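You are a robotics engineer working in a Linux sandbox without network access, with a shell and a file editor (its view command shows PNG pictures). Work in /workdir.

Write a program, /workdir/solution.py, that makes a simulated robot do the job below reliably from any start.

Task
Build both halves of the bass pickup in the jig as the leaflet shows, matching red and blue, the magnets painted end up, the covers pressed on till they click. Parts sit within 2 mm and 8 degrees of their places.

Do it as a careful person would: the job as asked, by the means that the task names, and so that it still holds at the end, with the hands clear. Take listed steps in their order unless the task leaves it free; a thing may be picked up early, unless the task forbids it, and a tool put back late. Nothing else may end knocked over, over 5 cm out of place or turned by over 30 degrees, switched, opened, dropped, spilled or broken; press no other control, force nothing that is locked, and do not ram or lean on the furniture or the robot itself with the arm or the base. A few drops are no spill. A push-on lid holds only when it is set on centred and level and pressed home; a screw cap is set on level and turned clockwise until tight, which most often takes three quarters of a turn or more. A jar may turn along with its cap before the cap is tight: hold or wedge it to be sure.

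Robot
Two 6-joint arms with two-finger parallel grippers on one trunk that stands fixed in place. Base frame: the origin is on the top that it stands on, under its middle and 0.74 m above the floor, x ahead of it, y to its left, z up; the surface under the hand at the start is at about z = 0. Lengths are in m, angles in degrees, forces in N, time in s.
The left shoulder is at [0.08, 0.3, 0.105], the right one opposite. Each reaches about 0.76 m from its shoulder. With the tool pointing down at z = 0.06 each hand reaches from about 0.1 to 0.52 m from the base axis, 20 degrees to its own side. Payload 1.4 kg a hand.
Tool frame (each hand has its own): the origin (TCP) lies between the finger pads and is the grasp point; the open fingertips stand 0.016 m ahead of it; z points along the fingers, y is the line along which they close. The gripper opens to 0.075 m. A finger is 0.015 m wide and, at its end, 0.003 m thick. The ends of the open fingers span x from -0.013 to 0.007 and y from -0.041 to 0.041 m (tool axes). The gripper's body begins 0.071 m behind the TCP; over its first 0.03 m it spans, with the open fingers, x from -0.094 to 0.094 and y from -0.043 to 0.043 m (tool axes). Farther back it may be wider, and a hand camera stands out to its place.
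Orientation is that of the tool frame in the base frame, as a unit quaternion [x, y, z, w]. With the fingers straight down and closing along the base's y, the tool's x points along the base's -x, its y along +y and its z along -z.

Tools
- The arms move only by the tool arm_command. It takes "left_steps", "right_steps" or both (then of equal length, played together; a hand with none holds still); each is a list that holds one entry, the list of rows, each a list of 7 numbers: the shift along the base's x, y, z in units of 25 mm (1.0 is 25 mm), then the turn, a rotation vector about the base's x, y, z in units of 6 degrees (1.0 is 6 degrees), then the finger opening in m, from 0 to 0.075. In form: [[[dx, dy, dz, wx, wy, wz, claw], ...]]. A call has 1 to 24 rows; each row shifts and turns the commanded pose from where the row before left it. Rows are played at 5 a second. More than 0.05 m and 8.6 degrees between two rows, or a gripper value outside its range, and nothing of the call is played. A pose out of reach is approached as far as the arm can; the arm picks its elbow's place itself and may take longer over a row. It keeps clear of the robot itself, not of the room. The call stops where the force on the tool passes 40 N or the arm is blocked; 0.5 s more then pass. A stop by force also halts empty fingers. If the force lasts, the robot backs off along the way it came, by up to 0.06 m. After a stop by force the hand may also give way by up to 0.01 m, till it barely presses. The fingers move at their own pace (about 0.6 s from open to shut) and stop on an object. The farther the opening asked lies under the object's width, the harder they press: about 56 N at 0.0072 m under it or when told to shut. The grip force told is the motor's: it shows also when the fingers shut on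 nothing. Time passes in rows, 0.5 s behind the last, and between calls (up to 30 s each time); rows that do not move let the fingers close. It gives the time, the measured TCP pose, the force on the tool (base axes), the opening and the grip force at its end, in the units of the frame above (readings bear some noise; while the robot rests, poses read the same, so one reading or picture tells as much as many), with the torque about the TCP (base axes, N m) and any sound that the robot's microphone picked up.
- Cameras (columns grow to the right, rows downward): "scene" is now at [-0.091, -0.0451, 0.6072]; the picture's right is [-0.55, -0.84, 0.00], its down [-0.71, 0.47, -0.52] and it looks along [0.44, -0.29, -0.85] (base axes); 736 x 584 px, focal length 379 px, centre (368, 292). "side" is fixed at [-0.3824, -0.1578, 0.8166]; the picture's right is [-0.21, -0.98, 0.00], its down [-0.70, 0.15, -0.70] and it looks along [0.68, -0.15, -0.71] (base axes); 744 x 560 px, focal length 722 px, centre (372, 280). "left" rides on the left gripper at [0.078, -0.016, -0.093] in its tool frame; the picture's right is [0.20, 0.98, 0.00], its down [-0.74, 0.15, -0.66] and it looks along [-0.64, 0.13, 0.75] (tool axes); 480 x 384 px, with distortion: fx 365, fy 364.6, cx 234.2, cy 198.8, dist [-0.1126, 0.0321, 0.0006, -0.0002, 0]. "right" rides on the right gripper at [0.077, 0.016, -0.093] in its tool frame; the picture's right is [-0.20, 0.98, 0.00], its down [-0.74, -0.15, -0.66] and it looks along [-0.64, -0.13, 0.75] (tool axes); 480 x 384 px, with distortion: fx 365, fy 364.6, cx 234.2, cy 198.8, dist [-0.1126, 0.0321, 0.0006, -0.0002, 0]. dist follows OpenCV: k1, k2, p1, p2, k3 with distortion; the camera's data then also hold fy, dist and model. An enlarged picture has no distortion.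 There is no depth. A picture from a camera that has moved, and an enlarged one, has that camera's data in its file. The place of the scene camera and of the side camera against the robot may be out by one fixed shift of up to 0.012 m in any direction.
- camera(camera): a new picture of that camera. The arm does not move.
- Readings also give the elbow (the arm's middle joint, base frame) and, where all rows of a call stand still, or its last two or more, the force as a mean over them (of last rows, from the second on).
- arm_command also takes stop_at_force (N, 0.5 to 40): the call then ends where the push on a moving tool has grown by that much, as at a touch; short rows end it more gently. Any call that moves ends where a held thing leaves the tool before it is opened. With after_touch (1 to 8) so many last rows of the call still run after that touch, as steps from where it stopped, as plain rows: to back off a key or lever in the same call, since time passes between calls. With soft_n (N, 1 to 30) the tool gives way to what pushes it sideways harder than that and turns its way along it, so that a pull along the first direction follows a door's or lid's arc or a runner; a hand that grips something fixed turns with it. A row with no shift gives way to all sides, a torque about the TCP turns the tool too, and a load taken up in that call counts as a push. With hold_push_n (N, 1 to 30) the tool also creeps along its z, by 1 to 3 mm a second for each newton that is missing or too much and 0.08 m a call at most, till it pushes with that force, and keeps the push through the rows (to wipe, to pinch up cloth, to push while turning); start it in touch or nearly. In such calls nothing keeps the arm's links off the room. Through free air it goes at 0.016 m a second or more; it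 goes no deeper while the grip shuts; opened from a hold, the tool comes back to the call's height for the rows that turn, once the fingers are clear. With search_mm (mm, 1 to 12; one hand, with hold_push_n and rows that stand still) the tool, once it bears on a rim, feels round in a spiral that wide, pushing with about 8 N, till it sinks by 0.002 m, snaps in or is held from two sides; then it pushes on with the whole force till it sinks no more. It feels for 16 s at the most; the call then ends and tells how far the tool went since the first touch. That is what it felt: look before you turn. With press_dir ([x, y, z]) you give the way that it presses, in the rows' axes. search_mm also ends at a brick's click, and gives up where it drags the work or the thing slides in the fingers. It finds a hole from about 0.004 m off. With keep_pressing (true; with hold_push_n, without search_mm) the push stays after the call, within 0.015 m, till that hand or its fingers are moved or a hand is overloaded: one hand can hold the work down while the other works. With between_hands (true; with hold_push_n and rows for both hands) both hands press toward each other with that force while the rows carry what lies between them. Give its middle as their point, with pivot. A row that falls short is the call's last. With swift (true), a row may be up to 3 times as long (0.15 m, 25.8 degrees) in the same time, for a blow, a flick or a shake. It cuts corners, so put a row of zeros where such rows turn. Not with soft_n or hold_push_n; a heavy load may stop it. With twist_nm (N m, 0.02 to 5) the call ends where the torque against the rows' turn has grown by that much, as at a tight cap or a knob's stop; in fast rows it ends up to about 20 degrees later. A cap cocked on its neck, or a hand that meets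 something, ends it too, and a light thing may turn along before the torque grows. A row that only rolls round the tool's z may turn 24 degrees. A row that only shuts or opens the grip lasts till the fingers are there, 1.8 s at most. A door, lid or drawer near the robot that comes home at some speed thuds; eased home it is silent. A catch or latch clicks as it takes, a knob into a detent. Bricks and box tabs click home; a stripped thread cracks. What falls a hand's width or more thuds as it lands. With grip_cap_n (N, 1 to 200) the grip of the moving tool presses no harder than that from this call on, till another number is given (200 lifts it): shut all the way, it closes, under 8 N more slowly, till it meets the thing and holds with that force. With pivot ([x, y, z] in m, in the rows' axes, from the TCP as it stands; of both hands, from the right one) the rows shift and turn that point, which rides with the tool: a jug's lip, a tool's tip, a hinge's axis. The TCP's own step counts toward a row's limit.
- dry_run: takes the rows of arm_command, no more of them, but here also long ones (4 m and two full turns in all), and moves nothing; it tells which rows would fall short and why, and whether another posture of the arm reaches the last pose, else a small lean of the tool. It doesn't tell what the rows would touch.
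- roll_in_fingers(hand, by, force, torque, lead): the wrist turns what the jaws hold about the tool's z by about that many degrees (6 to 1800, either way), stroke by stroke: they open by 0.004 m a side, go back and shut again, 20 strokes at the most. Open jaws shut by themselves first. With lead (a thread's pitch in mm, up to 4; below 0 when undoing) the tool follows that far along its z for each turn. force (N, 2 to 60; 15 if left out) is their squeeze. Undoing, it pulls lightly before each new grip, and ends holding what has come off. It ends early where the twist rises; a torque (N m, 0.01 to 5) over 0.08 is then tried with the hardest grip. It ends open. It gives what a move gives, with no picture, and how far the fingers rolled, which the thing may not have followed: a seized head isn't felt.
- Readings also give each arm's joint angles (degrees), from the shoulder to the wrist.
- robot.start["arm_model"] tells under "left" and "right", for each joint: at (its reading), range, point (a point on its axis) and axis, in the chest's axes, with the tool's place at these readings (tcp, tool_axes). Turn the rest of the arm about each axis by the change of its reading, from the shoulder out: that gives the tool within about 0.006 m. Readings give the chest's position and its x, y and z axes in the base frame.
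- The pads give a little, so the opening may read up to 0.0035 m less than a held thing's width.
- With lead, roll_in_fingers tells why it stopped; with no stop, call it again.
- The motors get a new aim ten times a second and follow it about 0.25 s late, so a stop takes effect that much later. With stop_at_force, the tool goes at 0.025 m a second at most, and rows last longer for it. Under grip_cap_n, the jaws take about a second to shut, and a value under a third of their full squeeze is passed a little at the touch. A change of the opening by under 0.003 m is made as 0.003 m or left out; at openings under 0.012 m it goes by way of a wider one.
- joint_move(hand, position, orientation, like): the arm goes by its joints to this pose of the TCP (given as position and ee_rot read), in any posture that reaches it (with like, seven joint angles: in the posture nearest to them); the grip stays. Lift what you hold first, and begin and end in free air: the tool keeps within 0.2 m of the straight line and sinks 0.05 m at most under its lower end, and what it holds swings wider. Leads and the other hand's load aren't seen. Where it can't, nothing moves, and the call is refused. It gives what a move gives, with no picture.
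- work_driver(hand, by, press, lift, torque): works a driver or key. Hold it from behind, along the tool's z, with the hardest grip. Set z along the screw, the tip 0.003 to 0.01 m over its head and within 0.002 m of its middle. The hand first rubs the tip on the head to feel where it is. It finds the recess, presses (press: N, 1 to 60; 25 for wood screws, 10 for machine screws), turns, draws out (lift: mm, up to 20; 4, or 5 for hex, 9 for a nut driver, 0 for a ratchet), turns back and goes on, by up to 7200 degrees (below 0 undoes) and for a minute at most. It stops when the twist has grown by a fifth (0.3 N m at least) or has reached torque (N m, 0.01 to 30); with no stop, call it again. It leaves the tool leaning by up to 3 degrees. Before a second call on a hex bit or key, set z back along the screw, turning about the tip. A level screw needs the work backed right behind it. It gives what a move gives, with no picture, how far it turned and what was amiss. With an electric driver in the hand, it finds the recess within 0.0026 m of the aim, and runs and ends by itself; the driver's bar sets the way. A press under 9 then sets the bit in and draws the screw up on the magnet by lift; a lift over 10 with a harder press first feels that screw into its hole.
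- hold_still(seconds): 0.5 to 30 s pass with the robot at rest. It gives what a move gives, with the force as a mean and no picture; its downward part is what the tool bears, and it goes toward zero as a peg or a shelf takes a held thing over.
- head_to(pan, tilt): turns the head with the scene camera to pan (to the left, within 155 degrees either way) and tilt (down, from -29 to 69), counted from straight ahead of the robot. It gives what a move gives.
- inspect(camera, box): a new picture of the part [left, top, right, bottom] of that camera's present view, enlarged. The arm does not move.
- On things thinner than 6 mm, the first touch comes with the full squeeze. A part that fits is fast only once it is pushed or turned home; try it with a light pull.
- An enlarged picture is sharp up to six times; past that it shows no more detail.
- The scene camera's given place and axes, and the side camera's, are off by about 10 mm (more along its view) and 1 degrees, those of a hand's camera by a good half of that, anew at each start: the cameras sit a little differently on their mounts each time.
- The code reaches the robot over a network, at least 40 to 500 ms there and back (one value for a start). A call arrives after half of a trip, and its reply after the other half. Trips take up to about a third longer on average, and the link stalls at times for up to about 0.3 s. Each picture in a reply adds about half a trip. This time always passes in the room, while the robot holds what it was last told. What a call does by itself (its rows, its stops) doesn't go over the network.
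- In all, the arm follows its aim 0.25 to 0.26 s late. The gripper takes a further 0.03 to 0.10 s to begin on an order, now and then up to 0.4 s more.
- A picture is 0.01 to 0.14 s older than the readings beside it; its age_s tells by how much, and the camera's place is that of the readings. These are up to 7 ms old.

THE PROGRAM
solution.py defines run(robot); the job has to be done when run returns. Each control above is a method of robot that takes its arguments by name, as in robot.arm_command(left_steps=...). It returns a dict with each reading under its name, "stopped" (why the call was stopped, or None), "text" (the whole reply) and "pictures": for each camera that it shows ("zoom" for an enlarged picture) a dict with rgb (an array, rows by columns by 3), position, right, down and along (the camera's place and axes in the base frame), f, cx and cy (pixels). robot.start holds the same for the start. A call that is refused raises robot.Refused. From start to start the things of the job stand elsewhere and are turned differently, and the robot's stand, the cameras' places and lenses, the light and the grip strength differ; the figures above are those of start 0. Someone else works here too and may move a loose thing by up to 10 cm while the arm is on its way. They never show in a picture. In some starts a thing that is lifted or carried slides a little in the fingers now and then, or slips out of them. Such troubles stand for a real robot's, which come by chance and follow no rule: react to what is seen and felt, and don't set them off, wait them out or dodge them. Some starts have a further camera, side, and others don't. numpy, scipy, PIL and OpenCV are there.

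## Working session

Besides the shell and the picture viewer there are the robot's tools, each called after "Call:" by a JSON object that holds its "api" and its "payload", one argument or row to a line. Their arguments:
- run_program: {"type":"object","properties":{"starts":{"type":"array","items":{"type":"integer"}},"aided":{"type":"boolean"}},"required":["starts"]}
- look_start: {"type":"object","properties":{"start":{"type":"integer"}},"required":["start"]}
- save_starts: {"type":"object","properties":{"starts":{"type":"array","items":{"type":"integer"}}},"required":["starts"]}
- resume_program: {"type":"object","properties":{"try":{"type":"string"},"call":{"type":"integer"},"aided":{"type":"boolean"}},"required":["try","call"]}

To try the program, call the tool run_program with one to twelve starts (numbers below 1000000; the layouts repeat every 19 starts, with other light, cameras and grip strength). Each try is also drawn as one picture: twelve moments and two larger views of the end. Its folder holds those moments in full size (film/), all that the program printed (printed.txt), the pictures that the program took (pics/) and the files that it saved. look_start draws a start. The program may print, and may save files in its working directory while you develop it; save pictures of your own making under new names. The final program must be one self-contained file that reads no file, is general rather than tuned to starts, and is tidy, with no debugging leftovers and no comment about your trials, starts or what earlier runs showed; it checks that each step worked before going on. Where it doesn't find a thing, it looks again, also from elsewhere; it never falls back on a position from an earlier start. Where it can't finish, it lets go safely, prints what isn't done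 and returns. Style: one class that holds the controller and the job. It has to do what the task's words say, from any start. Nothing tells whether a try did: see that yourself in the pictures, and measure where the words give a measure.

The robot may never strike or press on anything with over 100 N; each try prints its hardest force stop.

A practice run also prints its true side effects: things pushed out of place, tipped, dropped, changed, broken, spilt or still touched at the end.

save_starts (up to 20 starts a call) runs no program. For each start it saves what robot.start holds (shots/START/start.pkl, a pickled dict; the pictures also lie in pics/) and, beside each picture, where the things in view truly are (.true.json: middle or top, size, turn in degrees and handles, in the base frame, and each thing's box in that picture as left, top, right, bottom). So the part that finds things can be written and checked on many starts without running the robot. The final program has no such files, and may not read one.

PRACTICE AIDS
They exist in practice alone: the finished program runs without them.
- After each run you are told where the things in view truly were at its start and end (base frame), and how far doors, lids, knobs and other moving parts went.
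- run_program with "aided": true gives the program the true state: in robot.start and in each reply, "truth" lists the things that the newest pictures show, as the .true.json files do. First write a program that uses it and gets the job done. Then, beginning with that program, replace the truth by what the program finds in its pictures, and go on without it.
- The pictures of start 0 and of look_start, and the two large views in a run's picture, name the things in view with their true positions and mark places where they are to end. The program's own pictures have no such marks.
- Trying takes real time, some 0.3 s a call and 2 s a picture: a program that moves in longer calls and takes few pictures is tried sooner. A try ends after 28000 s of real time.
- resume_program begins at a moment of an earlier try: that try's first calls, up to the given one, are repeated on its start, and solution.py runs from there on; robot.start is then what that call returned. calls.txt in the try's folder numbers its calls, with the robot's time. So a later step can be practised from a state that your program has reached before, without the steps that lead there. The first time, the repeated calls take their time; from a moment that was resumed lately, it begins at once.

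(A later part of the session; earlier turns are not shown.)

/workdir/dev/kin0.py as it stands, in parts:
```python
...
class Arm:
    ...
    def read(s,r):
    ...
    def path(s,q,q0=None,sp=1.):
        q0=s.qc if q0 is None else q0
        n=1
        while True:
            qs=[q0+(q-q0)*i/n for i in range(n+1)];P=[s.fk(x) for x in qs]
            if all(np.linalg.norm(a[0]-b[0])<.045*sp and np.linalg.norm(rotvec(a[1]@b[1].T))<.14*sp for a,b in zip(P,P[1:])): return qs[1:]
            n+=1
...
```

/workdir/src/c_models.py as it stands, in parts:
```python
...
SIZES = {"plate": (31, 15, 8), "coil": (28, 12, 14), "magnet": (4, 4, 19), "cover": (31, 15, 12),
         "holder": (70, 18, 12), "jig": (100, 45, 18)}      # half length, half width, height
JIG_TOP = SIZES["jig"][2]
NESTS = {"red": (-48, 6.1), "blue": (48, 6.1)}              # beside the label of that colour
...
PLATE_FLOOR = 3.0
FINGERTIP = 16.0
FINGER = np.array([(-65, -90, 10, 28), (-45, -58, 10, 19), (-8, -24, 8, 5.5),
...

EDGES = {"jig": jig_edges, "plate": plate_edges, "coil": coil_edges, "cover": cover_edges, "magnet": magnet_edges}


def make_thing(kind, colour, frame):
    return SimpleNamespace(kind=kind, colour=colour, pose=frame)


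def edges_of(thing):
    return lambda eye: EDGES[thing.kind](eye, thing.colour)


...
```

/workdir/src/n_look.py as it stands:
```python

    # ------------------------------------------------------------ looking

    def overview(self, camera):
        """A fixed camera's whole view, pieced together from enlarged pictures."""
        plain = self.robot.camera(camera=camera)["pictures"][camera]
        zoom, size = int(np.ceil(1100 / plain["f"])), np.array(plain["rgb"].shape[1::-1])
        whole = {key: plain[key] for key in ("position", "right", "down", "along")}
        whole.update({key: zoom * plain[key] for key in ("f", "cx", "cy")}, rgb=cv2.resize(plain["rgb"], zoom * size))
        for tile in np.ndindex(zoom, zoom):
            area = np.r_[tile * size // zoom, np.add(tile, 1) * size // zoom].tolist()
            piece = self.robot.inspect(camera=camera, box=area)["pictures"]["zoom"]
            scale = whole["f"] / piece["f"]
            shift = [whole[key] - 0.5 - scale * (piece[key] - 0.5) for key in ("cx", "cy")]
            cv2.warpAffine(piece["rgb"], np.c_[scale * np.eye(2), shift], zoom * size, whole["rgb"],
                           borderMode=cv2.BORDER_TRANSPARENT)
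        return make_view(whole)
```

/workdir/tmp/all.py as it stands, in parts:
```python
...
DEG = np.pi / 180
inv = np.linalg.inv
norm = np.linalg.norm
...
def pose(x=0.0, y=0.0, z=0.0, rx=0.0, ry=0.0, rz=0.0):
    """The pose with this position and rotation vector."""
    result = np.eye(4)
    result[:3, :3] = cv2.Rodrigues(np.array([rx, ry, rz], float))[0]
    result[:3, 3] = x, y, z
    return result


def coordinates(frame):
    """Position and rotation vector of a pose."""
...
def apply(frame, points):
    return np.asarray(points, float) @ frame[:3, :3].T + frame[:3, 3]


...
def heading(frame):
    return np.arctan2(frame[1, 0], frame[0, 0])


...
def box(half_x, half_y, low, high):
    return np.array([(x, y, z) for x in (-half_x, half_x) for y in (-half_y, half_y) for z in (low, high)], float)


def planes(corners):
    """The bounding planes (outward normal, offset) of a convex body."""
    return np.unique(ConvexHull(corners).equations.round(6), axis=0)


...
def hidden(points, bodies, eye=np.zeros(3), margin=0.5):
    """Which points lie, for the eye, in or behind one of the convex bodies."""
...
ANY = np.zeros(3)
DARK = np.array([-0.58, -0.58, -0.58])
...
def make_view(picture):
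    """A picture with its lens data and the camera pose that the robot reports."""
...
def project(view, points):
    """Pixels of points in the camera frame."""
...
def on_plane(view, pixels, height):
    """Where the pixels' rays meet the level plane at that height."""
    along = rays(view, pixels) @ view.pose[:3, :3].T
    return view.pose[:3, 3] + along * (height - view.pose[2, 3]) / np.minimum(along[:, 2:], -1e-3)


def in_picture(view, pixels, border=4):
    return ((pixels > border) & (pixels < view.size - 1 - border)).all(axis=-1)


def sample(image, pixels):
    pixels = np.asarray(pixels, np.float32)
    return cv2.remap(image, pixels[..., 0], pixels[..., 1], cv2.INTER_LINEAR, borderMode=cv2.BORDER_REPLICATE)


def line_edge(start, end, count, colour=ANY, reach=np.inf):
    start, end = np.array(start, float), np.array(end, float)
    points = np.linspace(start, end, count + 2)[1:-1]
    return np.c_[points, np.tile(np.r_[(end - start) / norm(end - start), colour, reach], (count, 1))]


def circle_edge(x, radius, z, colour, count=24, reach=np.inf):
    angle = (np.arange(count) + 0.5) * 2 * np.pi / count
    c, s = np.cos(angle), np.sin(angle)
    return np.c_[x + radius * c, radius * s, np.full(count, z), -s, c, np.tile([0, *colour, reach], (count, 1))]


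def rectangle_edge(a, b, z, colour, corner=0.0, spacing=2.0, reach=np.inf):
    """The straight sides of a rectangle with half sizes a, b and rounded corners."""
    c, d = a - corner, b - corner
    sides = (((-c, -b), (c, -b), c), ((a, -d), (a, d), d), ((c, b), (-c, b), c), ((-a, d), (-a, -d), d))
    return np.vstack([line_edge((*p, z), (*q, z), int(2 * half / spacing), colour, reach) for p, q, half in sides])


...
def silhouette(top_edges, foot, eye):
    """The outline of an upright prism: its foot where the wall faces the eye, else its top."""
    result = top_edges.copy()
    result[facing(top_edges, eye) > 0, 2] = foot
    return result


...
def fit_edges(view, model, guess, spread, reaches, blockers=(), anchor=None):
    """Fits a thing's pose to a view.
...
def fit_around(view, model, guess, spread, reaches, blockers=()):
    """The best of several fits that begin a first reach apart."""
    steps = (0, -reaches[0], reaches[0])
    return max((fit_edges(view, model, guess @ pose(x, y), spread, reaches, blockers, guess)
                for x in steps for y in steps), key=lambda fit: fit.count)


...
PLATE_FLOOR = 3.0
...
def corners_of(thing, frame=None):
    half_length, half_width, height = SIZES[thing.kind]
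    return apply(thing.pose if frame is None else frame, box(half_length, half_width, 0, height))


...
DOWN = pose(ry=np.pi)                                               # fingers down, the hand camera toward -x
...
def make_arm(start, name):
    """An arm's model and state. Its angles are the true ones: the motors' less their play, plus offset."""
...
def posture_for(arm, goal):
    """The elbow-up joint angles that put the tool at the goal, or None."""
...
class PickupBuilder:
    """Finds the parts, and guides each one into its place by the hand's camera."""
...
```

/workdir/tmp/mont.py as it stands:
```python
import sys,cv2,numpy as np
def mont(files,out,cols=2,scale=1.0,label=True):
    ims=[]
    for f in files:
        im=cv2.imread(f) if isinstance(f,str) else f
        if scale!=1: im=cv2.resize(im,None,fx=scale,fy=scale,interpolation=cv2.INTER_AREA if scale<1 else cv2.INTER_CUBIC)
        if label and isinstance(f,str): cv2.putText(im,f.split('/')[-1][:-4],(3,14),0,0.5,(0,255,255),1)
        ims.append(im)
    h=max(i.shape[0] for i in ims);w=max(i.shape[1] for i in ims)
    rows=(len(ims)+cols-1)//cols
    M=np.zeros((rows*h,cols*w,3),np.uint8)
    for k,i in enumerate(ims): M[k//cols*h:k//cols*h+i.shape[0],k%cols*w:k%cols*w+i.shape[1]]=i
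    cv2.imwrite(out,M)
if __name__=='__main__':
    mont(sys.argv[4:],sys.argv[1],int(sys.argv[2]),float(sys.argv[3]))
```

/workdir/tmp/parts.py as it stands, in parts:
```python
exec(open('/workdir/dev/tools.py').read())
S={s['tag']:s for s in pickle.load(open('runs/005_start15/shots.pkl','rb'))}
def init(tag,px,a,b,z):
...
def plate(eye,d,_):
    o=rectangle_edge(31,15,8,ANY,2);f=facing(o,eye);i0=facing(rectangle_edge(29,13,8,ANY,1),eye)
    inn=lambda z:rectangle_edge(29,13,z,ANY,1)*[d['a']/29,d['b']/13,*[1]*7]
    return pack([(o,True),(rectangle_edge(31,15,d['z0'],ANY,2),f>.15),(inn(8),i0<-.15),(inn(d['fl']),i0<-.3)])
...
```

View /workdir/tmp/a.png

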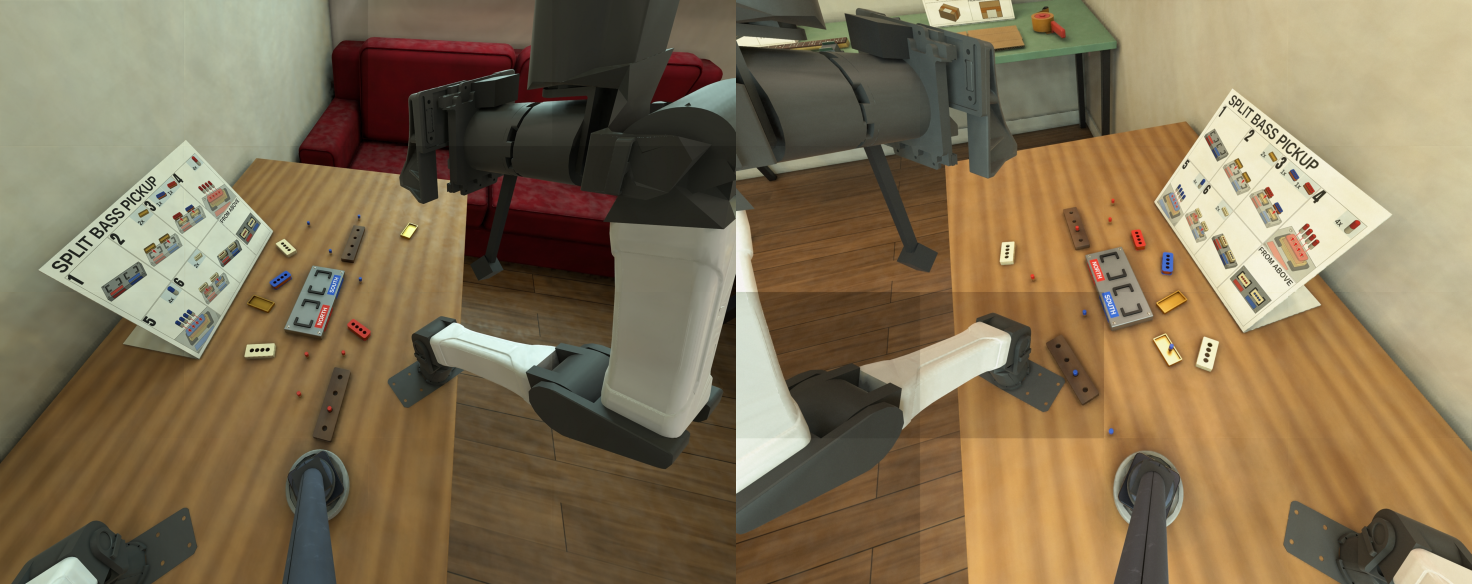

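```bash
cd /workdir && python3 - <<'E'
s=open('src/n_look.py').read()
old=s[s.index("            area = np.r_"):s.index("        return make_view(whole)")]
new='''            left, top, right, bottom = np.r_[tile * size // zoom, np.add(tile, 1) * size // zoom].tolist()
            piece = self.robot.inspect(camera=camera, box=[left, top, right, bottom])["pictures"]["zoom"]
            gain, scale = plain["rgb"][top:bottom, left:right].mean() / piece["rgb"].mean(), whole["f"] / piece["f"]
            shift = [whole[key] - 0.5 - scale * (piece[key] - 0.5) for key in ("cx", "cy")]
            cv2.warpAffine(cv2.convertScaleAbs(piece["rgb"], alpha=gain), np.c_[scale * np.eye(2), shift],
                           zoom * size, whole["rgb"], borderMode=cv2.BORDER_TRANSPARENT)
'''
open('src/n_look.py','w').write(s.replace(old,new))
s=open('src/c_models.py').read()
s=s.replace('''EDGES = {"jig": jig_edges, "plate": plate_edges, "coil": coil_edges, "cover": cover_edges, "magnet": magnet_edges}
''','''def holder_edges(eye, colour=None):
    return np.vstack([silhouette(rectangle_edge(70, 18, 12, ANY, 2, spacing=5), 0, eye),
                      *(circle_edge(x, 5, 12, DARK, 12) for x in (-51, -17, 17, 51))])


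def leaflet_edges(eye, colour=None):
    return np.vstack([line_edge(LEAFLET[i], LEAFLET[(i + 1) % 4], 30, -DARK) for i in range(4)])


EDGES = {"jig": jig_edges, "plate": plate_edges, "coil": coil_edges, "cover": cover_edges, "magnet": magnet_edges,
         "holder": holder_edges}
''')
s=s.replace('''FINGERTIP = 16.0''','''LEAFLET = np.array([(-210, 0, 0), (210, 0, 0), (210, 135, 265), (-210, 135, 265), (-210, 193, 0), (210, 193, 0)])
FINGERTIP = 16.0''')
open('src/c_models.py','w').write(s)
E
cat > src/e_spot.py <<'E'


# ---------------------------------------------------------------- spotting things by their colour

CELL = 2.0
MAP_HEIGHT = 12.0
SORTS = (("holder", None, "brown"), ("plate", None, "brass"), ("cover", None, "cream"), ("coil", "red", "red"),
         ("coil", "blue", "blue"), ("magnet", "red", "red"), ("magnet", "blue", "blue"))


def colour_map(view):
    """The view as a map from above, its cells sorted by how their colour differs from the table's wood."""
    eye = view.pose[:3, 3]
    border = on_plane(view, np.mgrid[0:1:5j, 0:1:5j].reshape(2, -1).T * view.size, MAP_HEIGHT)[:, :2]
    low = np.max([border.min(axis=0), eye[:2] - 2 * eye[2], (-500, -1100)], axis=0)
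    high = np.min([border.max(axis=0), eye[:2] + 2 * eye[2], (900, 1100)], axis=0)
    x, y = np.meshgrid(*(np.arange(a, b, CELL) for a, b in zip(low, high)))
    points = np.dstack([x, y, np.full_like(x, MAP_HEIGHT)])
    pixels = project(view, apply(inv(view.pose), points))
    seen = in_picture(view, pixels, 0)
    red, green, blue = np.moveaxis(np.log(sample(view.rgb, pixels) + 6), 2, 0)
    greener, bluer = green - red, blue - green
    woody = seen & (greener > -0.55) & (greener < -0.15) & (bluer > -0.9) & (bluer < -0.3) & (red > 4.2)
    usual = [np.median(channel[woody]) if woody.sum() > 0.05 * seen.sum() else value
             for channel, value in ((greener, -0.34), (bluer, -0.55), (green, 4.6))]
    greener, bluer, lighter = greener - usual[0], bluer - usual[1], green - usual[2]
    masks = {"red": (greener < -0.25) & (bluer > 0.1) & (red > 3.8),
             "blue": (bluer > 0.7) & (greener + bluer > 1.15) & (blue > 3.7),
             "brass": (2 * greener - bluer > 0.22) & (greener > -0.03) & (bluer < 0.25) & (red > 3.8),
             "cream": (greener > 0.17) & (bluer > 0.1) & (lighter > 0.25),
             "brown": (np.abs(greener) < 0.18) & (bluer > 0.06) & (bluer < 0.5) & (lighter < bluer - 0.25),
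             "wood": (np.abs(greener) < 0.12) & (np.abs(bluer) < 0.2)}
    return SimpleNamespace(points=points, eye=eye, masks={name: np.float32(mask & seen) for name, mask in masks.items()})


def at_height(chart, point, height):
    """Where a point of the map lies if what is seen there is that high."""
    return chart.eye + (point - chart.eye) * (chart.eye[2] - height) / (chart.eye[2] - MAP_HEIGHT)


def patches(chart, shade, half_length, half_width, height):
    """Poses (on the table) of the patches that have this shade and size, the clearest first."""
    reach = int((np.hypot(half_length, half_width) + 14) / CELL)
    y, x = np.mgrid[-reach:reach + 1, -reach:reach + 1] * CELL
    turns, scores = np.arange(0, np.pi, np.pi / 18 if half_length > half_width else np.pi), []
    for turn in turns:
        beyond = np.maximum(np.abs(x * np.cos(turn) + y * np.sin(turn)) - half_length,
                            np.abs(y * np.cos(turn) - x * np.sin(turn)) - half_width)
        inside, around = beyond < 0, (beyond > 2) & (beyond < 9)
        scores.append(cv2.filter2D(chart.masks[shade], -1, inside / inside.sum() - 1.5 * around / around.sum()))
    best = cv2.blur(np.max(scores, axis=0), (3, 3)) * (cv2.blur(chart.masks["wood"], (70, 70)) > 0.1)
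    result = []
    while best.max() > 0.15 and len(result) < 40:
        row, column = np.unravel_index(best.argmax(), best.shape)
        turn = turns[np.argmax([score[row, column] for score in scores])]
        result.append(pose(*at_height(chart, chart.points[row, column], height)[:2], rz=turn))
        cv2.circle(best, (int(column), int(row)), int((half_length + 6) / CELL), 0, -1)
    return result


def spot_jig(view):
    """The jig's pose, found from the red and the blue label, or None."""
    chart, fits = colour_map(view), []
    reds, blues = (patches(chart, colour, 32, 9, JIG_TOP) for colour in NESTS)
    for red, blue in ((red[:2, 3], blue[:2, 3]) for red in reds for blue in blues):
        if 80 < norm(blue - red) < 112:
            guess = pose(*(red + blue) / 2, rz=np.arctan2(*(blue - red)[::-1])) @ pose(y=31)
            fits.append(fit_around(view, jig_edges, guess, [20, 20, 12, 1.2, 1.2, 6], (6, 4, 2, 1, 1)))
    best = max(fits, key=lambda fit: fit.count, default=None)
    return best.pose if best and best.share > 0.7 else None


def spot_leaflet(view):
    """The pose of the leaflet's foot, found among the straight borders of the table's wood, or None."""
    chart, fits = colour_map(view), []
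    wood = cv2.medianBlur(np.uint8(255 * chart.masks["wood"]), 9)
    border = cv2.morphologyEx(wood, cv2.MORPH_GRADIENT, np.ones((3, 3)))
    lines = cv2.HoughLinesP(border, 1, DEG, 70, minLineLength=200 / CELL, maxLineGap=40 / CELL)
    for line in () if lines is None else lines.reshape(-1, 2, 2):
        ends = at_height(chart, chart.points[line[:, 1], line[:, 0]], 0)
        frame = pose(*ends.mean(axis=0), rz=np.arctan2(*(ends[1] - ends[0])[1::-1]))
        frame = frame @ pose(rz=np.pi * (apply(inv(frame), chart.eye)[1] > 0))
        slack = norm(ends[1] - ends[0]) / 2 - LEAFLET[1, 0]
        fits += [fit_edges(view, leaflet_edges, frame @ pose(shift), [50, 50, 5, 1, 1, 8], (30, 20, 10, 5, 3))
                 for shift in (-slack, 0, slack)]
    best = max(fits, key=lambda fit: fit.count, default=None)
    return best.pose if best and best.share > 0.45 else None


def spot_things(view, blockers, known=()):
    """The loose things in a view. Magnets may stand in these or in the known ones."""
    chart, things = colour_map(view), []
    for kind, colour, shade in SORTS:
        for guess in patches(chart, shade, *SIZES[kind]):
            thing = make_thing(kind, colour, guess)
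            top = apply(guess, [(0, 0, SIZES[kind][2])])
            if hidden(top, blockers, chart.eye)[0]:
                continue
            spread = [6, 6, 3, 1.5, 1.5, 0.05 if kind == "magnet" else 10]
            fit = fit_around(view, edges_of(thing), guess, spread, (2, 1.5, 1) if kind == "magnet" else (4, 3, 2, 1, 0.7), blockers)
            thing.pose, thing.fit = fit.pose, fit
            things.append(thing)
    return things
E
cat > dev/replay.py <<'E'
class FakeRobot:
    def __init__(s,d):
        s.files=[f for f in sorted(glob.glob(d+'/pics/*.png')) if not os.path.basename(f).startswith('000')]
    def nxt(s,key):
        f=s.files.pop(0);p=json.load(open(f[:-4]+'.json'));p['rgb']=cv2.imread(f)[:,:,::-1].copy();return {'pictures':{key:p}}
    def camera(s,camera): return s.nxt(camera)
    def inspect(s,**k): return s.nxt('zoom')
def get_overview(d):
    return PickupBuilder.overview(SimpleNamespace(robot=FakeRobot(d)),'scene')
def truth_of(start):
    out=[]
    for f in glob.glob(f'/workdir/shots/{start%19}/pics/*.true.json'):
        for t in json.load(open(f))['things']:
            if not any(t['name']==o['name'] and norm(np.subtract(t['centre'],o['centre']))<.003 for o in out): out.append(t)
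    return out
NAMES={'plate':'base plate','cover':'pickup cover','holder':'magnet holder'}
def nm(t): return NAMES.get(t.kind) or f'{t.colour} {t.kind}'
E
cat > tmp/t.py <<'E'
exec(open('/workdir/dev/tools.py').read());exec(open('/workdir/dev/replay.py').read());import time
for d in sorted(glob.glob('runs/013_*')):
    s=int(d.split('start')[1]);v=get_overview(d);t0=time.time();TR=truth_of(s)
    J=spot_jig(v);J0=pose(*J[:2,3],rz=heading(J));v.pose=J0@inv(J)@v.pose;t1=time.time()
    L=spot_leaflet(v);t2=time.time()
    bl=[planes(apply(J0,box(100,45,0,18)))]+([planes(apply(L,LEAFLET))] if L is not None else [])
    th=spot_things(v,bl);t3=time.time()
    print(s,coordinates(J)*U,None if L is None else (coordinates(L@pose(y=96))*U).round(),'t %.1f %.1f %.1f'%(t1-t0,t2-t1,t3-t2))
    good=[];bad=[];E=[]
    for t in th:
        c=[(norm(np.array(x['centre'][:2])*1000-t.pose[:2,3]),i) for i,x in enumerate(TR) if x['name']==nm(t) and not x.get('hit')]
        if c and min(c)[0]<30: x=TR[min(c)[1]];x['hit']=1;good.append('%s%.2f'%(t.kind[:3],t.fit.share));E.append(np.array(x['centre'][:2])*1000-t.pose[:2,3])
        elif t.fit.share>.5: bad.append('%s%s%.2f(%.0f,%.0f)'%((t.colour or ' ')[0],t.kind[:3],t.fit.share,*t.pose[:2,3]))
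    E=np.array(E);print('  ',' '.join(g for g in good if float(g[3:])<.9),'spread',np.abs(E-np.median(E,0)).max().round(1));print('   BAD',len(bad),' '.join(sorted(bad,key=lambda b:-float(b[4:8]))[:6]),'MISSED',[(x['name'],x['centre']) for x in TR if not x.get('hit') and 'leaf' not in x['name']])
E
python3 tmp/t.py
```

```text
38 [ 358.91 -186.14   -8.36   -1.17    0.    -45.9 ] [587.  23.  -5.  -1.  -0. -45.] t 1.1 0.4 10.4
   hol0.89 coi0.85 mag0.89 spread 5.9
   BAD 3  hol0.90(118,-98)  pla0.55(575,-198) bmag0.52(468,-113) MISSED []
39 [ 341.86 -153.44   17.47    0.17    0.63  -45.12] [562.  81.  -4.  -1.  -0. -48.] t 1.2 0.4 9.4
   coi0.84 spread 4.0
   BAD 3  hol0.93(163,-28)  pla0.54(538,-259) bmag0.54(328,-205) MISSED [('base plate', [0.217, 0.123, 0.004])]
40 [ 278.03 -235.43    5.52    0.21    0.25  -44.92] [477. -36.  -4.  -1.  -0. -45.] t 1.3 0.6 10.7
   pla0.87 spread 3.8
   BAD 4  hol0.80(100,-110)  pla0.75(166,-64) bmag0.57(532,-506) rmag0.52(422,-231) MISSED []
42 [ 249.56   88.69   14.18   -0.12    0.42 -134.95] [ 543.  -56.    7.   -2.    3. -129.] t 1.4 0.4 6.9
   hol0.89 pla0.69 cov0.86 cov0.89 spread 4.8
   BAD 1  pla0.72(326,-17) MISSED []
46 [ 326.95  219.03    3.37   -0.19    0.85 -134.66] [ 636.   37.   -8.    0.    3. -130.] t 1.1 0.4 7.2
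   hol0.89 pla0.81 cov0.83 cov0.84 mag0.89 mag0.86 spread 3.0
   BAD 7 bmag1.00(53,169)  cov0.90(686,224) rmag0.55(540,161) rmag0.55(513,176) rmag0.52(536,176) rmag0.52(519,162) MISSED []
47 [ 322.06  225.01   19.      0.95   -0.02 -134.75] [ 565.   48.  -10.   -2.    3. -132.] t 0.9 0.4 7.3
   cov0.75 cov0.80 coi0.82 spread 4.0
   BAD 3  hol0.81(113,215) bmag0.55(450,165) rmag0.52(478,239) MISSED []
50 [ 319.1   133.78  -10.74   -0.58    0.63 -135.29] [ 550.  -56.    8.   -2.    3. -137.] t 1.0 0.5 8.2
   hol0.86 cov0.82 spread 4.7
   BAD 3  hol0.61(750,661) rmag0.57(28,-123) rmag0.55(37,-157) MISSED [('base plate', [0.532, 0.334, 0.004]), ('base plate', [0.063, 0.125, 0.004])]
51 [275.99 -89.45  -0.6   -0.31   0.48 -45.19] [570.  27.  -5.  -2.  -0. -47.] t 1.0 0.3 7.3
   pla0.67 mag0.89 spread 3.5
   BAD 3  hol0.91(98,36)  pla0.56(434,-145)  pla0.53(340,-8) MISSED [('base plate', [0.257, 0.151, 0.004])]
53 [271.07  75.62  16.1   -1.13   0.93 -90.79] [589. -31.   7.  -2.   1. -97.] t 1.1 0.5 7.8
   pla0.82 pla0.76 spread 7.5
   BAD 6 bmag0.55(120,-114) bmag0.55(110,-108) bmag0.55(103,-145)  pla0.54(324,226) bmag0.52(115,-126) bmag0.52(109,-135) MISSED []
54 [ 366.2  -163.5   -11.36   -0.54   -0.06  -44.56] [620.  27.  -5.  -2.  -0. -46.] t 1.1 0.4 6.8
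   hol0.35 coi0.77 coi0.77 spread 3.7
   BAD 7 bmag1.00(508,-402) bmag1.00(314,-210)  pla0.79(444,-26)  cov0.74(495,37) bmag0.61(519,-272) rmag0.57(284,-299) MISSED [('base plate', [0.316, 0.138, 0.004])]
```

```bash
cd /workdir && cat >> dev/replay.py <<'E'
def truth_all(start):
    out=truth_of(start)
    for d in glob.glob('/workdir/runs/01[23]_*'):
        if int(d.split('start')[1])%19==start%19:
            for t in pickle.load(open(d+'/shots.pkl','rb'))[0]['truth']:
                if not any(t['name']==o['name'] and norm(np.subtract(t['centre'],o['centre']))<.003 for o in out): out.append(t)
    return out
def get_tiles(d):
    S=pickle.load(open(d+'/shots.pkl','rb'));plain=S[0]['pic'];zoom=3;size=np.array(plain['rgb'].shape[1::-1])
    whole=dict(plain);whole.update({k:zoom*plain[k] for k in('f','cx','cy')},rgb=cv2.resize(plain['rgb'],zoom*size))
    for s in S:
        if s['tag']=='tile':
            p=s['pic'];sc=whole['f']/p['f'];sh=[whole[k]-.5-sc*(p[k]-.5) for k in('cx','cy')]
            cv2.warpAffine(p['rgb'],np.c_[sc*np.eye(2),sh],zoom*size,whole['rgb'],borderMode=cv2.BORDER_TRANSPARENT)
    return make_view(whole)
E
cat > tmp/t2.py <<'E'
exec(open('/workdir/dev/tools.py').read());exec(open('/workdir/dev/replay.py').read());import time
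ims=[]
for d in sorted(glob.glob('runs/013_*')):
    s=int(d.split('start')[1]);v=get_overview(d);TR=truth_all(s)
    J=spot_jig(v);J0=pose(*J[:2,3],rz=heading(J));v.pose=J0@inv(J)@v.pose;ch=colour_map(v)
    rgb=sample(v.rgb,project(v,apply(inv(v.pose),ch.points)))
    for t in TR:
        if 'plate' in t['name']:
            c,r=((np.array(t['centre'][:2])*1000-ch.points[0,0,:2])/2).astype(int);sl=np.s_[r-28:r+28,c-28:c+28]
            m=np.dstack([ch.masks['cream'][sl],ch.masks['wood'][sl]*.3,ch.masks['brass'][sl]])*255
            im=cv2.resize(np.vstack([rgb[sl][:,:,::-1],m]).astype(np.uint8),None,fx=2.5,fy=2.5);cv2.putText(im,str(s),(2,12),0,.4,(255,255,255));ims.append(im)
mont(ims,'tmp/a.png',10)
E
python3 tmp/t2.py
```

```text
(no output)
```

View /workdir/tmp/a.png

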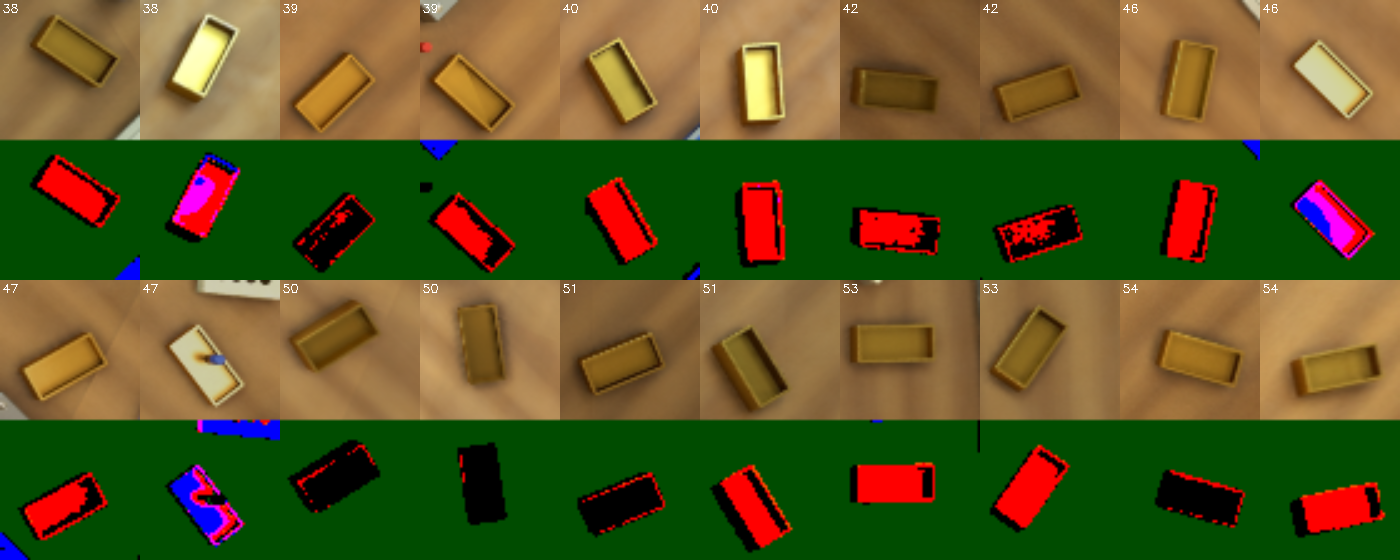

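```bash
cd /workdir && python3 - <<'E'
s=open('src/e_spot.py').read()
s=s.replace('''SORTS = (("holder", None, "brown"), ("plate", None, "brass"), ("cover", None, "cream"), ("coil", "red", "red"),
         ("coil", "blue", "blue"), ("magnet", "red", "red"), ("magnet", "blue", "blue"))''','''SORTS = (("holder", None, "brown"), ("cover", None, "cream"), ("coil", "red", "red"), ("coil", "blue", "blue"),
         ("plate", None, "brass"), ("magnet", "red", "red"), ("magnet", "blue", "blue"))''')
s=s.replace('''(2 * greener - bluer > 0.22) & (greener > -0.03) & (bluer < 0.25) & (red > 3.8),''','''(2 * greener - bluer > 0.16) & (greener > -0.2) & (np.hypot(greener, bluer) > 0.15),''')
old=s[s.index("def spot_things"):]
new='''def fit_thing(view, thing, spread, first_reach, blockers):
    """Fits a thing from several guesses about its pose. spread: across, up (mm), lean and turn (degrees)."""
    across, up, tip, turn = spread
    spread = [across, across, up, tip, tip, 0.05 if thing.kind == "magnet" else turn]
    reaches = [first_reach] + [reach for reach in (3, 2, 1.2, 0.7, 0.4, 0.3) if reach < first_reach]
    return fit_around(view, edges_of(thing), thing.pose, spread, reaches, blockers)


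def floor_under(point, things):
    """The height at which a magnet stands there: on the table, in a holder or in a plate."""
    floors = {"holder": 6.0, "plate": PLATE_FLOOR}
    return max([0.0] + [floors[thing.kind] for thing in things if thing.kind in floors
                        and (np.abs(apply(inv(thing.pose), point)[:2]) < np.subtract(SIZES[thing.kind][:2], 4)).all()])


def spot_things(view, blockers, known=()):
    """The loose things in a view. Magnets may stand in these or in the known ones."""
    chart, things = colour_map(view), []
    for kind, colour, shade in SORTS:
        height = SIZES[kind][2]
        for guess in patches(chart, shade, *SIZES[kind]):
            top = apply(guess, [(0, 0, height)])
            taken = [planes(corners_of(other)) for other in things
                     if kind != "magnet" or other.colour == colour]
            if hidden(top, blockers, chart.eye)[0] or hidden(top, taken, chart.eye, margin=3)[0]:
                continue
            if kind == "magnet":
                floor = floor_under(at_height(chart, top[0], height + 5), [*things, *known])
                guess = pose(*at_height(chart, top[0], height + floor)[:2], floor)
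            thing = make_thing(kind, colour, guess)
            fit = fit_thing(view, thing, (6, 2.5, 1.5, 10), 2 if kind == "magnet" else 4, blockers)
            thing.fit = fit
            if fit.share > 0.6 and fit.in_sight > 0.4:
                thing.pose = fit.pose
                things.append(thing)
    return things
'''
s=s.replace(old,new)
s=s.replace('''    """Where a point of the map lies if what is seen there is that high."""
    return chart.eye + (point - chart.eye) * (chart.eye[2] - height) / (chart.eye[2] - MAP_HEIGHT)''','''    """The point at that height on the same line of sight."""
    return chart.eye + (point - chart.eye) * (chart.eye[2] - height) / (chart.eye[2] - point[2])''')
open('src/e_spot.py','w').write(s)
s=open('tmp/t.py').read().replace("runs/013_*","runs/01[23]_*").replace("v=get_overview(d)","v=get_overview(d) if '013' in d else get_tiles(d)").replace('truth_of','truth_all').replace("print(s,coordinates(J)*U,None if L is None else (coordinates(L@pose(y=96))*U).round(),'t %.1f %.1f %.1f'%(t1-t0,t2-t1,t3-t2))","print(s,L is not None and (coordinates(inv(J0)@L)*U).round()[[0,1,5]],end='')").replace(".round(1));print('   BAD'",".round(1),end='');print(' BAD'")
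open('tmp/t.py','w').write(s)
E
cp tmp/t.py dev/test_spot.py; python3 tmp/t.py
```

```text
Traceback (most recent call last):
  File "/workdir/tmp/t.py", line 5, in <module>
    L=spot_leaflet(v);t2=time.time()
  File "/workdir/tmp/all.py", line 602, in spot_leaflet
    ends = at_height(chart, chart.points[line[:, 1], line[:, 0]], 0)
  File "/workdir/tmp/all.py", line 560, in at_height
    return chart.eye + (point - chart.eye) * (chart.eye[2] - height) / (chart.eye[2] - point[2])
                                                                                       ~~~~~^^^
IndexError: index 2 is out of bounds for axis 0 with size 2
```

```bash
cd /workdir && sed -i 's/(chart.eye\[2\] - point\[2\])/(chart.eye[2] - point[..., 2:])/' src/e_spot.py && python3 tmp/t.py
```

```text
20 [-16. 224.  -3.]   cov0.86 coi0.85 spread 4.0 BAD 3  hol0.96(185,-60)  pla0.62(572,-695) bmag0.61(748,-231) MISSED []
23 [-95. 214.   6.]   mag0.84 spread 1.6 BAD 1  pla0.61(769,440) MISSED [('base plate', [0.626, 0.249, 0.004])]
28 [-14. 189.   3.]   hol0.86 cov0.85 cov0.70 coi0.76 spread 3.6 BAD 0  MISSED []
32 [120. 194.  -2.]   cov0.89 coi0.81 mag0.86 mag0.86 mag0.73 spread 5.2 BAD 1  hol0.93(81,36) MISSED []
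34 [ 94. 223.  -5.]   cov0.83 cov0.88 pla0.79 spread 6.8 BAD 3  pla0.63(722,507) bmag0.61(117,-118) bmag0.61(128,-124) MISSED []
35 [ 46. 218.  -2.]   coi0.87 pla0.69 mag0.86 mag0.84 spread 4.9 BAD 3  pla0.75(417,103) bmag0.66(504,-266) bmag0.64(526,-222) MISSED [('magnet holder', [0.476, -0.396, 0.006])]
38 [ 10. 213.   1.]   hol0.89 coi0.85 mag0.86 spread 6.3 BAD 2  hol0.90(118,-98)  pla0.73(396,90) MISSED []
39 [-16. 225.  -3.]   coi0.84 spread 1.5 BAD 2  hol0.92(163,-28)  pla0.70(373,156) MISSED []
40 [ -0. 186.  -0.]   hol0.77 pla0.87 mag0.89 spread 1.8 BAD 0  MISSED []
42 [-95. 215.   6.]   hol0.89 cov0.86 cov0.89 pla0.70 mag0.89 spread 2.4 BAD 0  MISSED []
46 [-79. 253.   5.]   hol0.89 cov0.83 cov0.84 mag0.86 mag0.84 spread 2.7 BAD 1 bmag1.00(53,169) MISSED []
47 [-41. 201.   3.]   hol0.80 cov0.73 cov0.80 coi0.82 spread 2.2 BAD 1  pla0.61(467,-146) MISSED []
50 [-33. 201.  -2.]   hol0.87 cov0.82 pla0.85 spread 1.6 BAD 0  MISSED []
51 [121. 194.  -2.]   pla0.83 mag0.89 spread 2.0 BAD 2  hol0.91(98,36)  pla0.66(416,62) MISSED []
53 [ 91. 224.  -6.]   pla0.82 pla0.75 spread 7.0 BAD 0  MISSED []
54 [ 44. 218.  -2.]   cov0.89 coi0.75 coi0.77 pla0.82 spread 7.3 BAD 0  MISSED [('magnet holder', [0.476, -0.396, 0.006])]
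```

```bash
cd /workdir && python3 - <<'E'
s=open('src/e_spot.py').read()
s=s.replace("hidden(top, taken, chart.eye, margin=3)[0]","hidden(at_height(chart, top, 0), taken, chart.eye, 2)[0]")
s=s.replace("result.append(pose(*at_height(chart, chart.points[row, column], height)[:2], rz=turn))","result.append((pose(*at_height(chart, chart.points[row, column], height)[:2], rz=turn), best.max()))")
s=s.replace("for red in reds for blue in blues","for red, _ in reds for blue, _ in blues").replace("for guess in patches(chart, shade","for guess, score in patches(chart, shade").replace("thing.fit = fit","thing.fit = fit;thing.score=score")
open('src/e_spot.py','w').write(s)
s=open('dev/test_spot.py').read()
s=s.replace("for d in sorted","G={};B={}\nfor d in sorted").replace("x['hit']=1;","x['hit']=1;G.setdefault(t.kind,[]).append((t.score,t.fit.share));").replace("bad.append(","B.setdefault(t.kind,[]).append((t.score,t.fit.share));bad.append(").replace("' '.join(g for g in good if float(g[3:])<.9),","")
s+='''
for k in G: print(k,'good',np.array(sorted(G[k])[:6]).T,'bad',np.array(sorted(B.get(k,[]))).T)
'''
open('dev/test_spot.py','w').write(s)
s=open('tmp/t2.py').read().replace("'plate' in","'holder' in").replace("r-28:r+28,c-28:c+28","r-45:r+45,c-45:c+45").replace("fx=2.5,fy=2.5","fx=1.5,fy=1.5").replace("masks['brass']","masks['brown']")
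open('tmp/t2.py','w').write(s)
E
python3 dev/test_spot.py | tail -20 & python3 tmp/t2.py; wait
```

```text
42 [-95. 215.   6.]   spread 2.4 BAD 0  MISSED []
46 [-79. 253.   5.]   spread 2.7 BAD 1 bmag1.00(53,169) MISSED []
47 [-41. 201.   3.]   spread 2.2 BAD 1  pla0.61(467,-146) MISSED []
50 [-33. 201.  -2.]   spread 1.6 BAD 0  MISSED []
51 [121. 194.  -2.]   spread 2.0 BAD 2  hol0.91(98,36)  pla0.66(416,62) MISSED []
53 [ 91. 224.  -6.]   spread 7.0 BAD 0  MISSED []
54 [ 44. 218.  -2.]   spread 7.3 BAD 0  MISSED [('magnet holder', [0.476, -0.396, 0.006])]
holder good [[0.54 0.56 0.62 0.62 0.63 0.63]
 [0.96 0.89 0.89 0.96 0.96 0.96]] bad [[0.65 0.66 0.67 0.67 0.72]
 [0.9  0.91 0.96 0.92 0.93]]
cover good [[0.56 0.64 0.67 0.67 0.67 0.68]
 [0.84 0.82 0.7  0.8  0.93 0.88]] bad []
coil good [[0.75 0.75 0.76 0.77 0.77 0.78]
 [0.99 0.99 1.   1.   1.   0.85]] bad []
plate good [[0.73 0.74 0.75 0.81 0.81 0.82]
 [0.83 0.85 0.95 1.   0.99 1.  ]] bad [[0.21 0.26 0.28 0.28 0.29 0.29 0.32 0.48]
 [0.66 0.63 0.61 0.7  0.73 0.61 0.75 0.62]]
magnet good [[0.51 0.53 0.56 0.56 0.6  0.6 ]
 [1.   1.   0.95 1.   0.95 1.  ]] bad [[0.85]
 [1.  ]]
```

View /workdir/tmp/a.png

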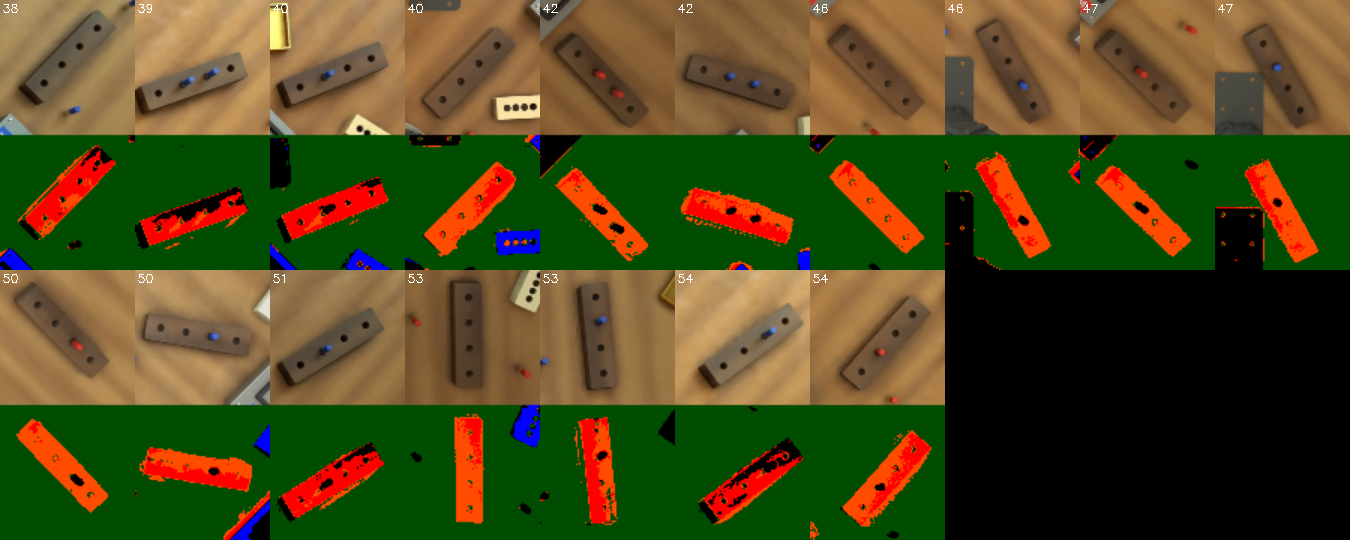

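```bash
cd /workdir && python3 - <<'E'
s=open('src/e_spot.py').read()
s=s.replace('(np.abs(greener) < 0.18) & (bluer > 0.06) & (bluer < 0.5) & (lighter < bluer - 0.25)','(np.abs(greener) < 0.25) & (bluer > 0.08) & (bluer < 0.5) & (lighter < 0.3)')
s=s.replace("best.max() > 0.15","best.max() > 0.3").replace("if fit.share > 0.6 and fit.in_sight > 0.4:","if fit.share > max(0.55, 1.15 - score) and fit.in_sight > 0.4:")
open('src/e_spot.py','w').write(s)
E
python3 dev/test_spot.py | cut -c1-150 | head -16 &
cat > tmp/t.py <<'E'
exec(open('/workdir/dev/tools.py').read())
st=pickle.load(open('shots/15/start.pkl','rb'));arm=make_arm(st,'left');print(arm.limits/DEG,arm.points,arm.mount[:3,3])
for tilt in (-35,-20,-10,0,10,20,25,30,35,40,45,50):
    G=pose(0,0,5,ry=-tilt*DEG)@pose(1,0,16)@DOWN
    ok=[r for r in range(60,760,5) if posture_for(arm,pose(arm.points[0,0]+r,300)@G) is not None]
    ok2=[r for r in range(60,760,5) if posture_for(arm,pose(arm.points[0,0]+r,300,55)@G) is not None]
    print(tilt,ok[0],ok[-1],ok2[:1],ok2[-1:],'cam',(G@arm.mount)[:3,3])
E
python3 tmp/t.py > tmp/o.txt; wait; cat tmp/o.txt; head -20 runs/012_start34/printed.txt | cut -c1-150
```

```text
20 [-16. 224.  -3.]   spread 4.1 BAD 1  hol0.96(185,-60) MISSED []
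23 [-95. 214.   6.]   spread 2.2 BAD 0  MISSED []
28 [-14. 189.   3.]   spread 3.6 BAD 0  MISSED []
32 [120. 194.  -2.]   spread 5.2 BAD 1  hol0.93(81,36) MISSED []
34 [ 94. 223.  -5.]   spread 6.8 BAD 0  MISSED []
35 [ 46. 218.  -2.]   spread 4.9 BAD 0  MISSED [('magnet holder', [0.476, -0.396, 0.006])]
38 [ 10. 213.   1.]   spread 6.4 BAD 1  hol0.90(118,-98) MISSED [('magnet holder', [0.479, -0.349, 0.006])]
39 [-16. 225.  -3.]   spread 1.5 BAD 1  hol0.93(163,-28) MISSED []
40 [ -0. 186.  -0.]   spread 1.8 BAD 0  MISSED []
42 [-95. 215.   6.]   spread 2.3 BAD 0  MISSED []
46 [-79. 253.   5.]   spread 2.7 BAD 1 bmag1.00(53,169) MISSED []
47 [-41. 201.   3.]   spread 2.2 BAD 0  MISSED []
50 [-33. 201.  -2.]   spread 1.6 BAD 0  MISSED []
51 [121. 194.  -2.]   spread 2.0 BAD 1  hol0.93(98,36) MISSED []
53 [ 91. 224.  -6.]   spread 7.0 BAD 0  MISSED []
54 [ 44. 218.  -2.]   spread 7.3 BAD 0  MISSED [('magnet holder', [0.476, -0.396, 0.006])]
[[-148.  173.]
 [ -88.  118.]
 [   2.  175.]
 [ -88.   88.]
 [   2.  178.]
 [-118.  118.]] [[ 60.  300.   64.1]
 [ 80.  299.8 105. ]
 [192.1 298.5 344. ]
 [443.5 295.8 364.9]
 [482.7 295.4 290.8]
 [443.1 295.3 255.6]] [ 76.33 -16.13 -92.93]
-35 60 230 [60] [130] cam [  0.78 -16.13 137.44]
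-20 60 330 [60] [255] cam [-33.53 -16.13 133.12]
-10 60 395 [60] [340] cam [-55.27 -16.13 125.36]
0 60 455 [60] [420] cam [-75.33 -16.13 113.93]
10 60 505 [60] [485] cam [-93.1  -16.13  99.2 ]
20 60 550 [60] [530] cam [-108.04  -16.13   81.6 ]
25 60 575 [60] [555] cam [-114.3   -16.13   71.89]
30 75 600 [60] [580] cam [-119.7   -16.13   61.67]
35 100 625 [60] [605] cam [-124.18  -16.13   51.03]
40 125 645 [90] [630] cam [-127.72  -16.13   40.03]
45 145 670 [120] [650] cam [-130.29  -16.13   28.76]
50 215 690 [145] [675] cam [-131.86  -16.13   17.32]
                                                                                                                                                      
```

```bash
cd /workdir && cat > tmp/t.py <<'E'
exec(open('/workdir/dev/tools.py').read());exec(open('/workdir/dev/replay.py').read())
ims=[]
for s in (38,54):
    v=get_overview(f'runs/013_start{s}');J=spot_jig(v);J0=pose(*J[:2,3],rz=heading(J));v.pose=J0@inv(J)@v.pose;ch=colour_map(v)
    for g,sc in patches(ch,'brown',70,18,12):
        f=fit_thing(v,make_thing('holder',None,g),(6,2.5,1.5,10),4,[]);print(s,coordinates(g)*U,sc,f.share,coordinates(f.pose)*U)
    rgb=sample(v.rgb,project(v,apply(inv(v.pose),ch.points)));c,r=((np.array([476,-380])-ch.points[0,0,:2])/2).astype(int);sl=np.s_[r-70:r+70,c-70:c+70]
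    L=np.log(rgb[sl]+6);b=L[...,2]-L[...,1]
    ims+= [cv2.resize(x.astype(np.uint8),None,fx=2,fy=2) for x in (rgb[sl][:,:,::-1],np.dstack([ch.masks['brown'][sl]*255]*3),np.dstack([np.clip((b+.8)*300,0,255)]*3))]
mont(ims,'tmp/a.png',6,.8)
E
python3 tmp/t.py
```

```text
38 [119.47 -98.     0.     0.     0.   130.  ] 0.70943093 0.9035087719298246 [118.04 -97.77   1.53   0.81   0.1  133.74]
38 [455.47 178.     0.     0.     0.    40.  ] 0.63068277 0.21929824561403508 [456.94 173.06  -0.06  -0.5    0.18  42.64]
38 [ 405.47 -458.      0.      0.      0.    130.  ] 0.44636336 0.14912280701754385 [ 403.12 -458.71   -0.26   -0.16   -0.22  131.66]
38 [ 217.47 -624.      0.      0.      0.    120.  ] 0.43515375 0.18421052631578946 [ 212.75 -622.02   -0.63   -0.11    0.39  121.89]
38 [ 643.47 -522.      0.      0.      0.    130.  ] 0.43301818 0.17543859649122806 [ 649.91 -520.43    0.79    0.26   -0.16  133.37]
38 [ 311.47 -568.      0.      0.      0.    130.  ] 0.42346773 0.16666666666666666 [ 312.49 -563.61   -0.47   -0.01    0.1   126.93]
38 [ 355.47 -400.      0.      0.      0.    130.  ] 0.3966687 0.07894736842105263 [ 359.31 -396.43    0.19    0.04    0.09  128.86]
38 [ 307.47 -482.      0.      0.      0.    130.  ] 0.35536778 0.09649122807017543 [ 305.33 -481.09   -0.39   -0.13    0.02  125.86]
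38 [  83.47 -308.      0.      0.      0.    160.  ] 0.34508175 0.23684210526315788 [  84.57 -310.96   -0.14   -0.36    0.09  160.34]
38 [ 457.47 -514.      0.      0.      0.    130.  ] 0.3433798 0.18421052631578946 [ 462.96 -511.82    0.47    1.33   -0.64  129.09]
38 [ 487.47 -362.      0.      0.      0.    140.  ] 0.34131426 0.41228070175438597 [ 483.68 -364.34   -0.36    0.02   -0.61  137.76]
38 [ 199.47 -352.      0.      0.      0.    120.  ] 0.32293397 0.07017543859649122 [ 197.09 -355.69    0.12   -0.17    0.01  124.12]
38 [ 719.47 -544.      0.      0.      0.    130.  ] 0.3052445 0.21929824561403508 [ 716.3  -547.28   -0.03    0.29    0.14  129.64]
54 [178.65 -50.     0.     0.     0.   130.  ] 0.7324939 0.9035087719298246 [175.86 -49.58   0.78   0.73   0.29 131.74]
54 [ 470.65 -490.      0.      0.      0.    130.  ] 0.57584864 0.20175438596491227 [ 475.94 -488.87    0.81    1.43   -0.41  129.03]
54 [494.65 182.     0.     0.     0.    30.  ] 0.56605035 0.30701754385964913 [493.25 180.82  -0.04   0.23  -0.67  27.27]
54 [-31.35 386.     0.     0.     0.   140.  ] 0.5647585 0.18421052631578946 [-28.46 389.06  -0.1   -0.62   0.12 138.47]
54 [ 660.65 -494.      0.      0.      0.    130.  ] 0.5546154 0.20175438596491227 [ 659.99 -494.75   -0.2     0.17    0.33  129.02]
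54 [ 384.65 -610.      0.      0.      0.    130.  ] 0.5199626 0.15789473684210525 [ 389.54 -609.51    0.39    0.76   -0.21  131.59]
54 [ 734.65 -512.      0.      0.      0.    130.  ] 0.51853746 0.2631578947368421 [ 732.58 -516.06   -0.12    0.52    0.43  129.04]
54 [ 630.65 -582.      0.      0.      0.    130.  ] 0.47403672 0.2719298245614035 [ 632.81 -577.17   -0.     -1.35    0.97  129.28]
54 [ 220.65 -342.      0.      0.      0.    130.  ] 0.45255467 0.13157894736842105 [ 218.05 -344.81   -0.19    0.03    0.    130.03]
54 [ 418.65 -434.      0.      0.      0.    130.  ] 0.435977 0.21052631578947367 [ 415.51 -433.85   -0.47   -0.86   -0.21  130.43]
54 [ 28.65 338.     0.     0.     0.   140.  ] 0.43572065 0.21929824561403508 [ 30.92 330.76  -0.79  -0.08  -0.12 139.47]
54 [ 330.65 -548.      0.      0.      0.    130.  ] 0.39328033 0.18421052631578946 [ 330.22 -543.59   -0.47    0.2     0.17  127.36]
54 [ 602.65 -426.      0.      0.      0.    130.  ] 0.38784596 0.19298245614035087 [ 598.76 -429.82   -0.47    0.36   -0.26  129.21]
54 [ 448.65 -680.      0.      0.      0.    130.  ] 0.38606393 0.15789473684210525 [ 450.92 -681.35    0.03    1.76   -0.28  129.93]
54 [ 12.65  40.     0.     0.     0.   170.  ] 0.35482317 0.2719298245614035 [ 17.79  35.84   1.33  -0.02   0.35 167.77]
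54 [ -17.35 -580.      0.      0.      0.     60.  ] 0.33958668 0.16666666666666666 [ -11.65 -579.26    0.18    0.1    -0.25   61.34]
54 [ 460.65 -602.      0.      0.      0.    130.  ] 0.3373537 0.17543859649122806 [ 461.59 -602.35    0.16   -1.05    0.66  132.21]
54 [ 168.65 -286.      0.      0.      0.    130.  ] 0.3138367 0.21052631578947367 [ 166.94 -288.44    0.02   -0.22    0.08  131.33]
54 [ 558.65 -652.      0.      0.      0.    140.  ] 0.31258887 0.19298245614035087 [ 560.94 -652.13    0.75    0.07    0.02  141.96]
54 [ 320.65 -456.      0.      0.      0.    140.  ] 0.31043577 0.14912280701754385 [ 319.85 -459.65   -0.02    1.16   -0.18  139.54]
54 [ 810.65 -516.      0.      0.      0.     40.  ] 0.30150327 0.30701754385964913 [ 805.76 -515.91   -0.7    -0.22   -0.24   45.14]
```

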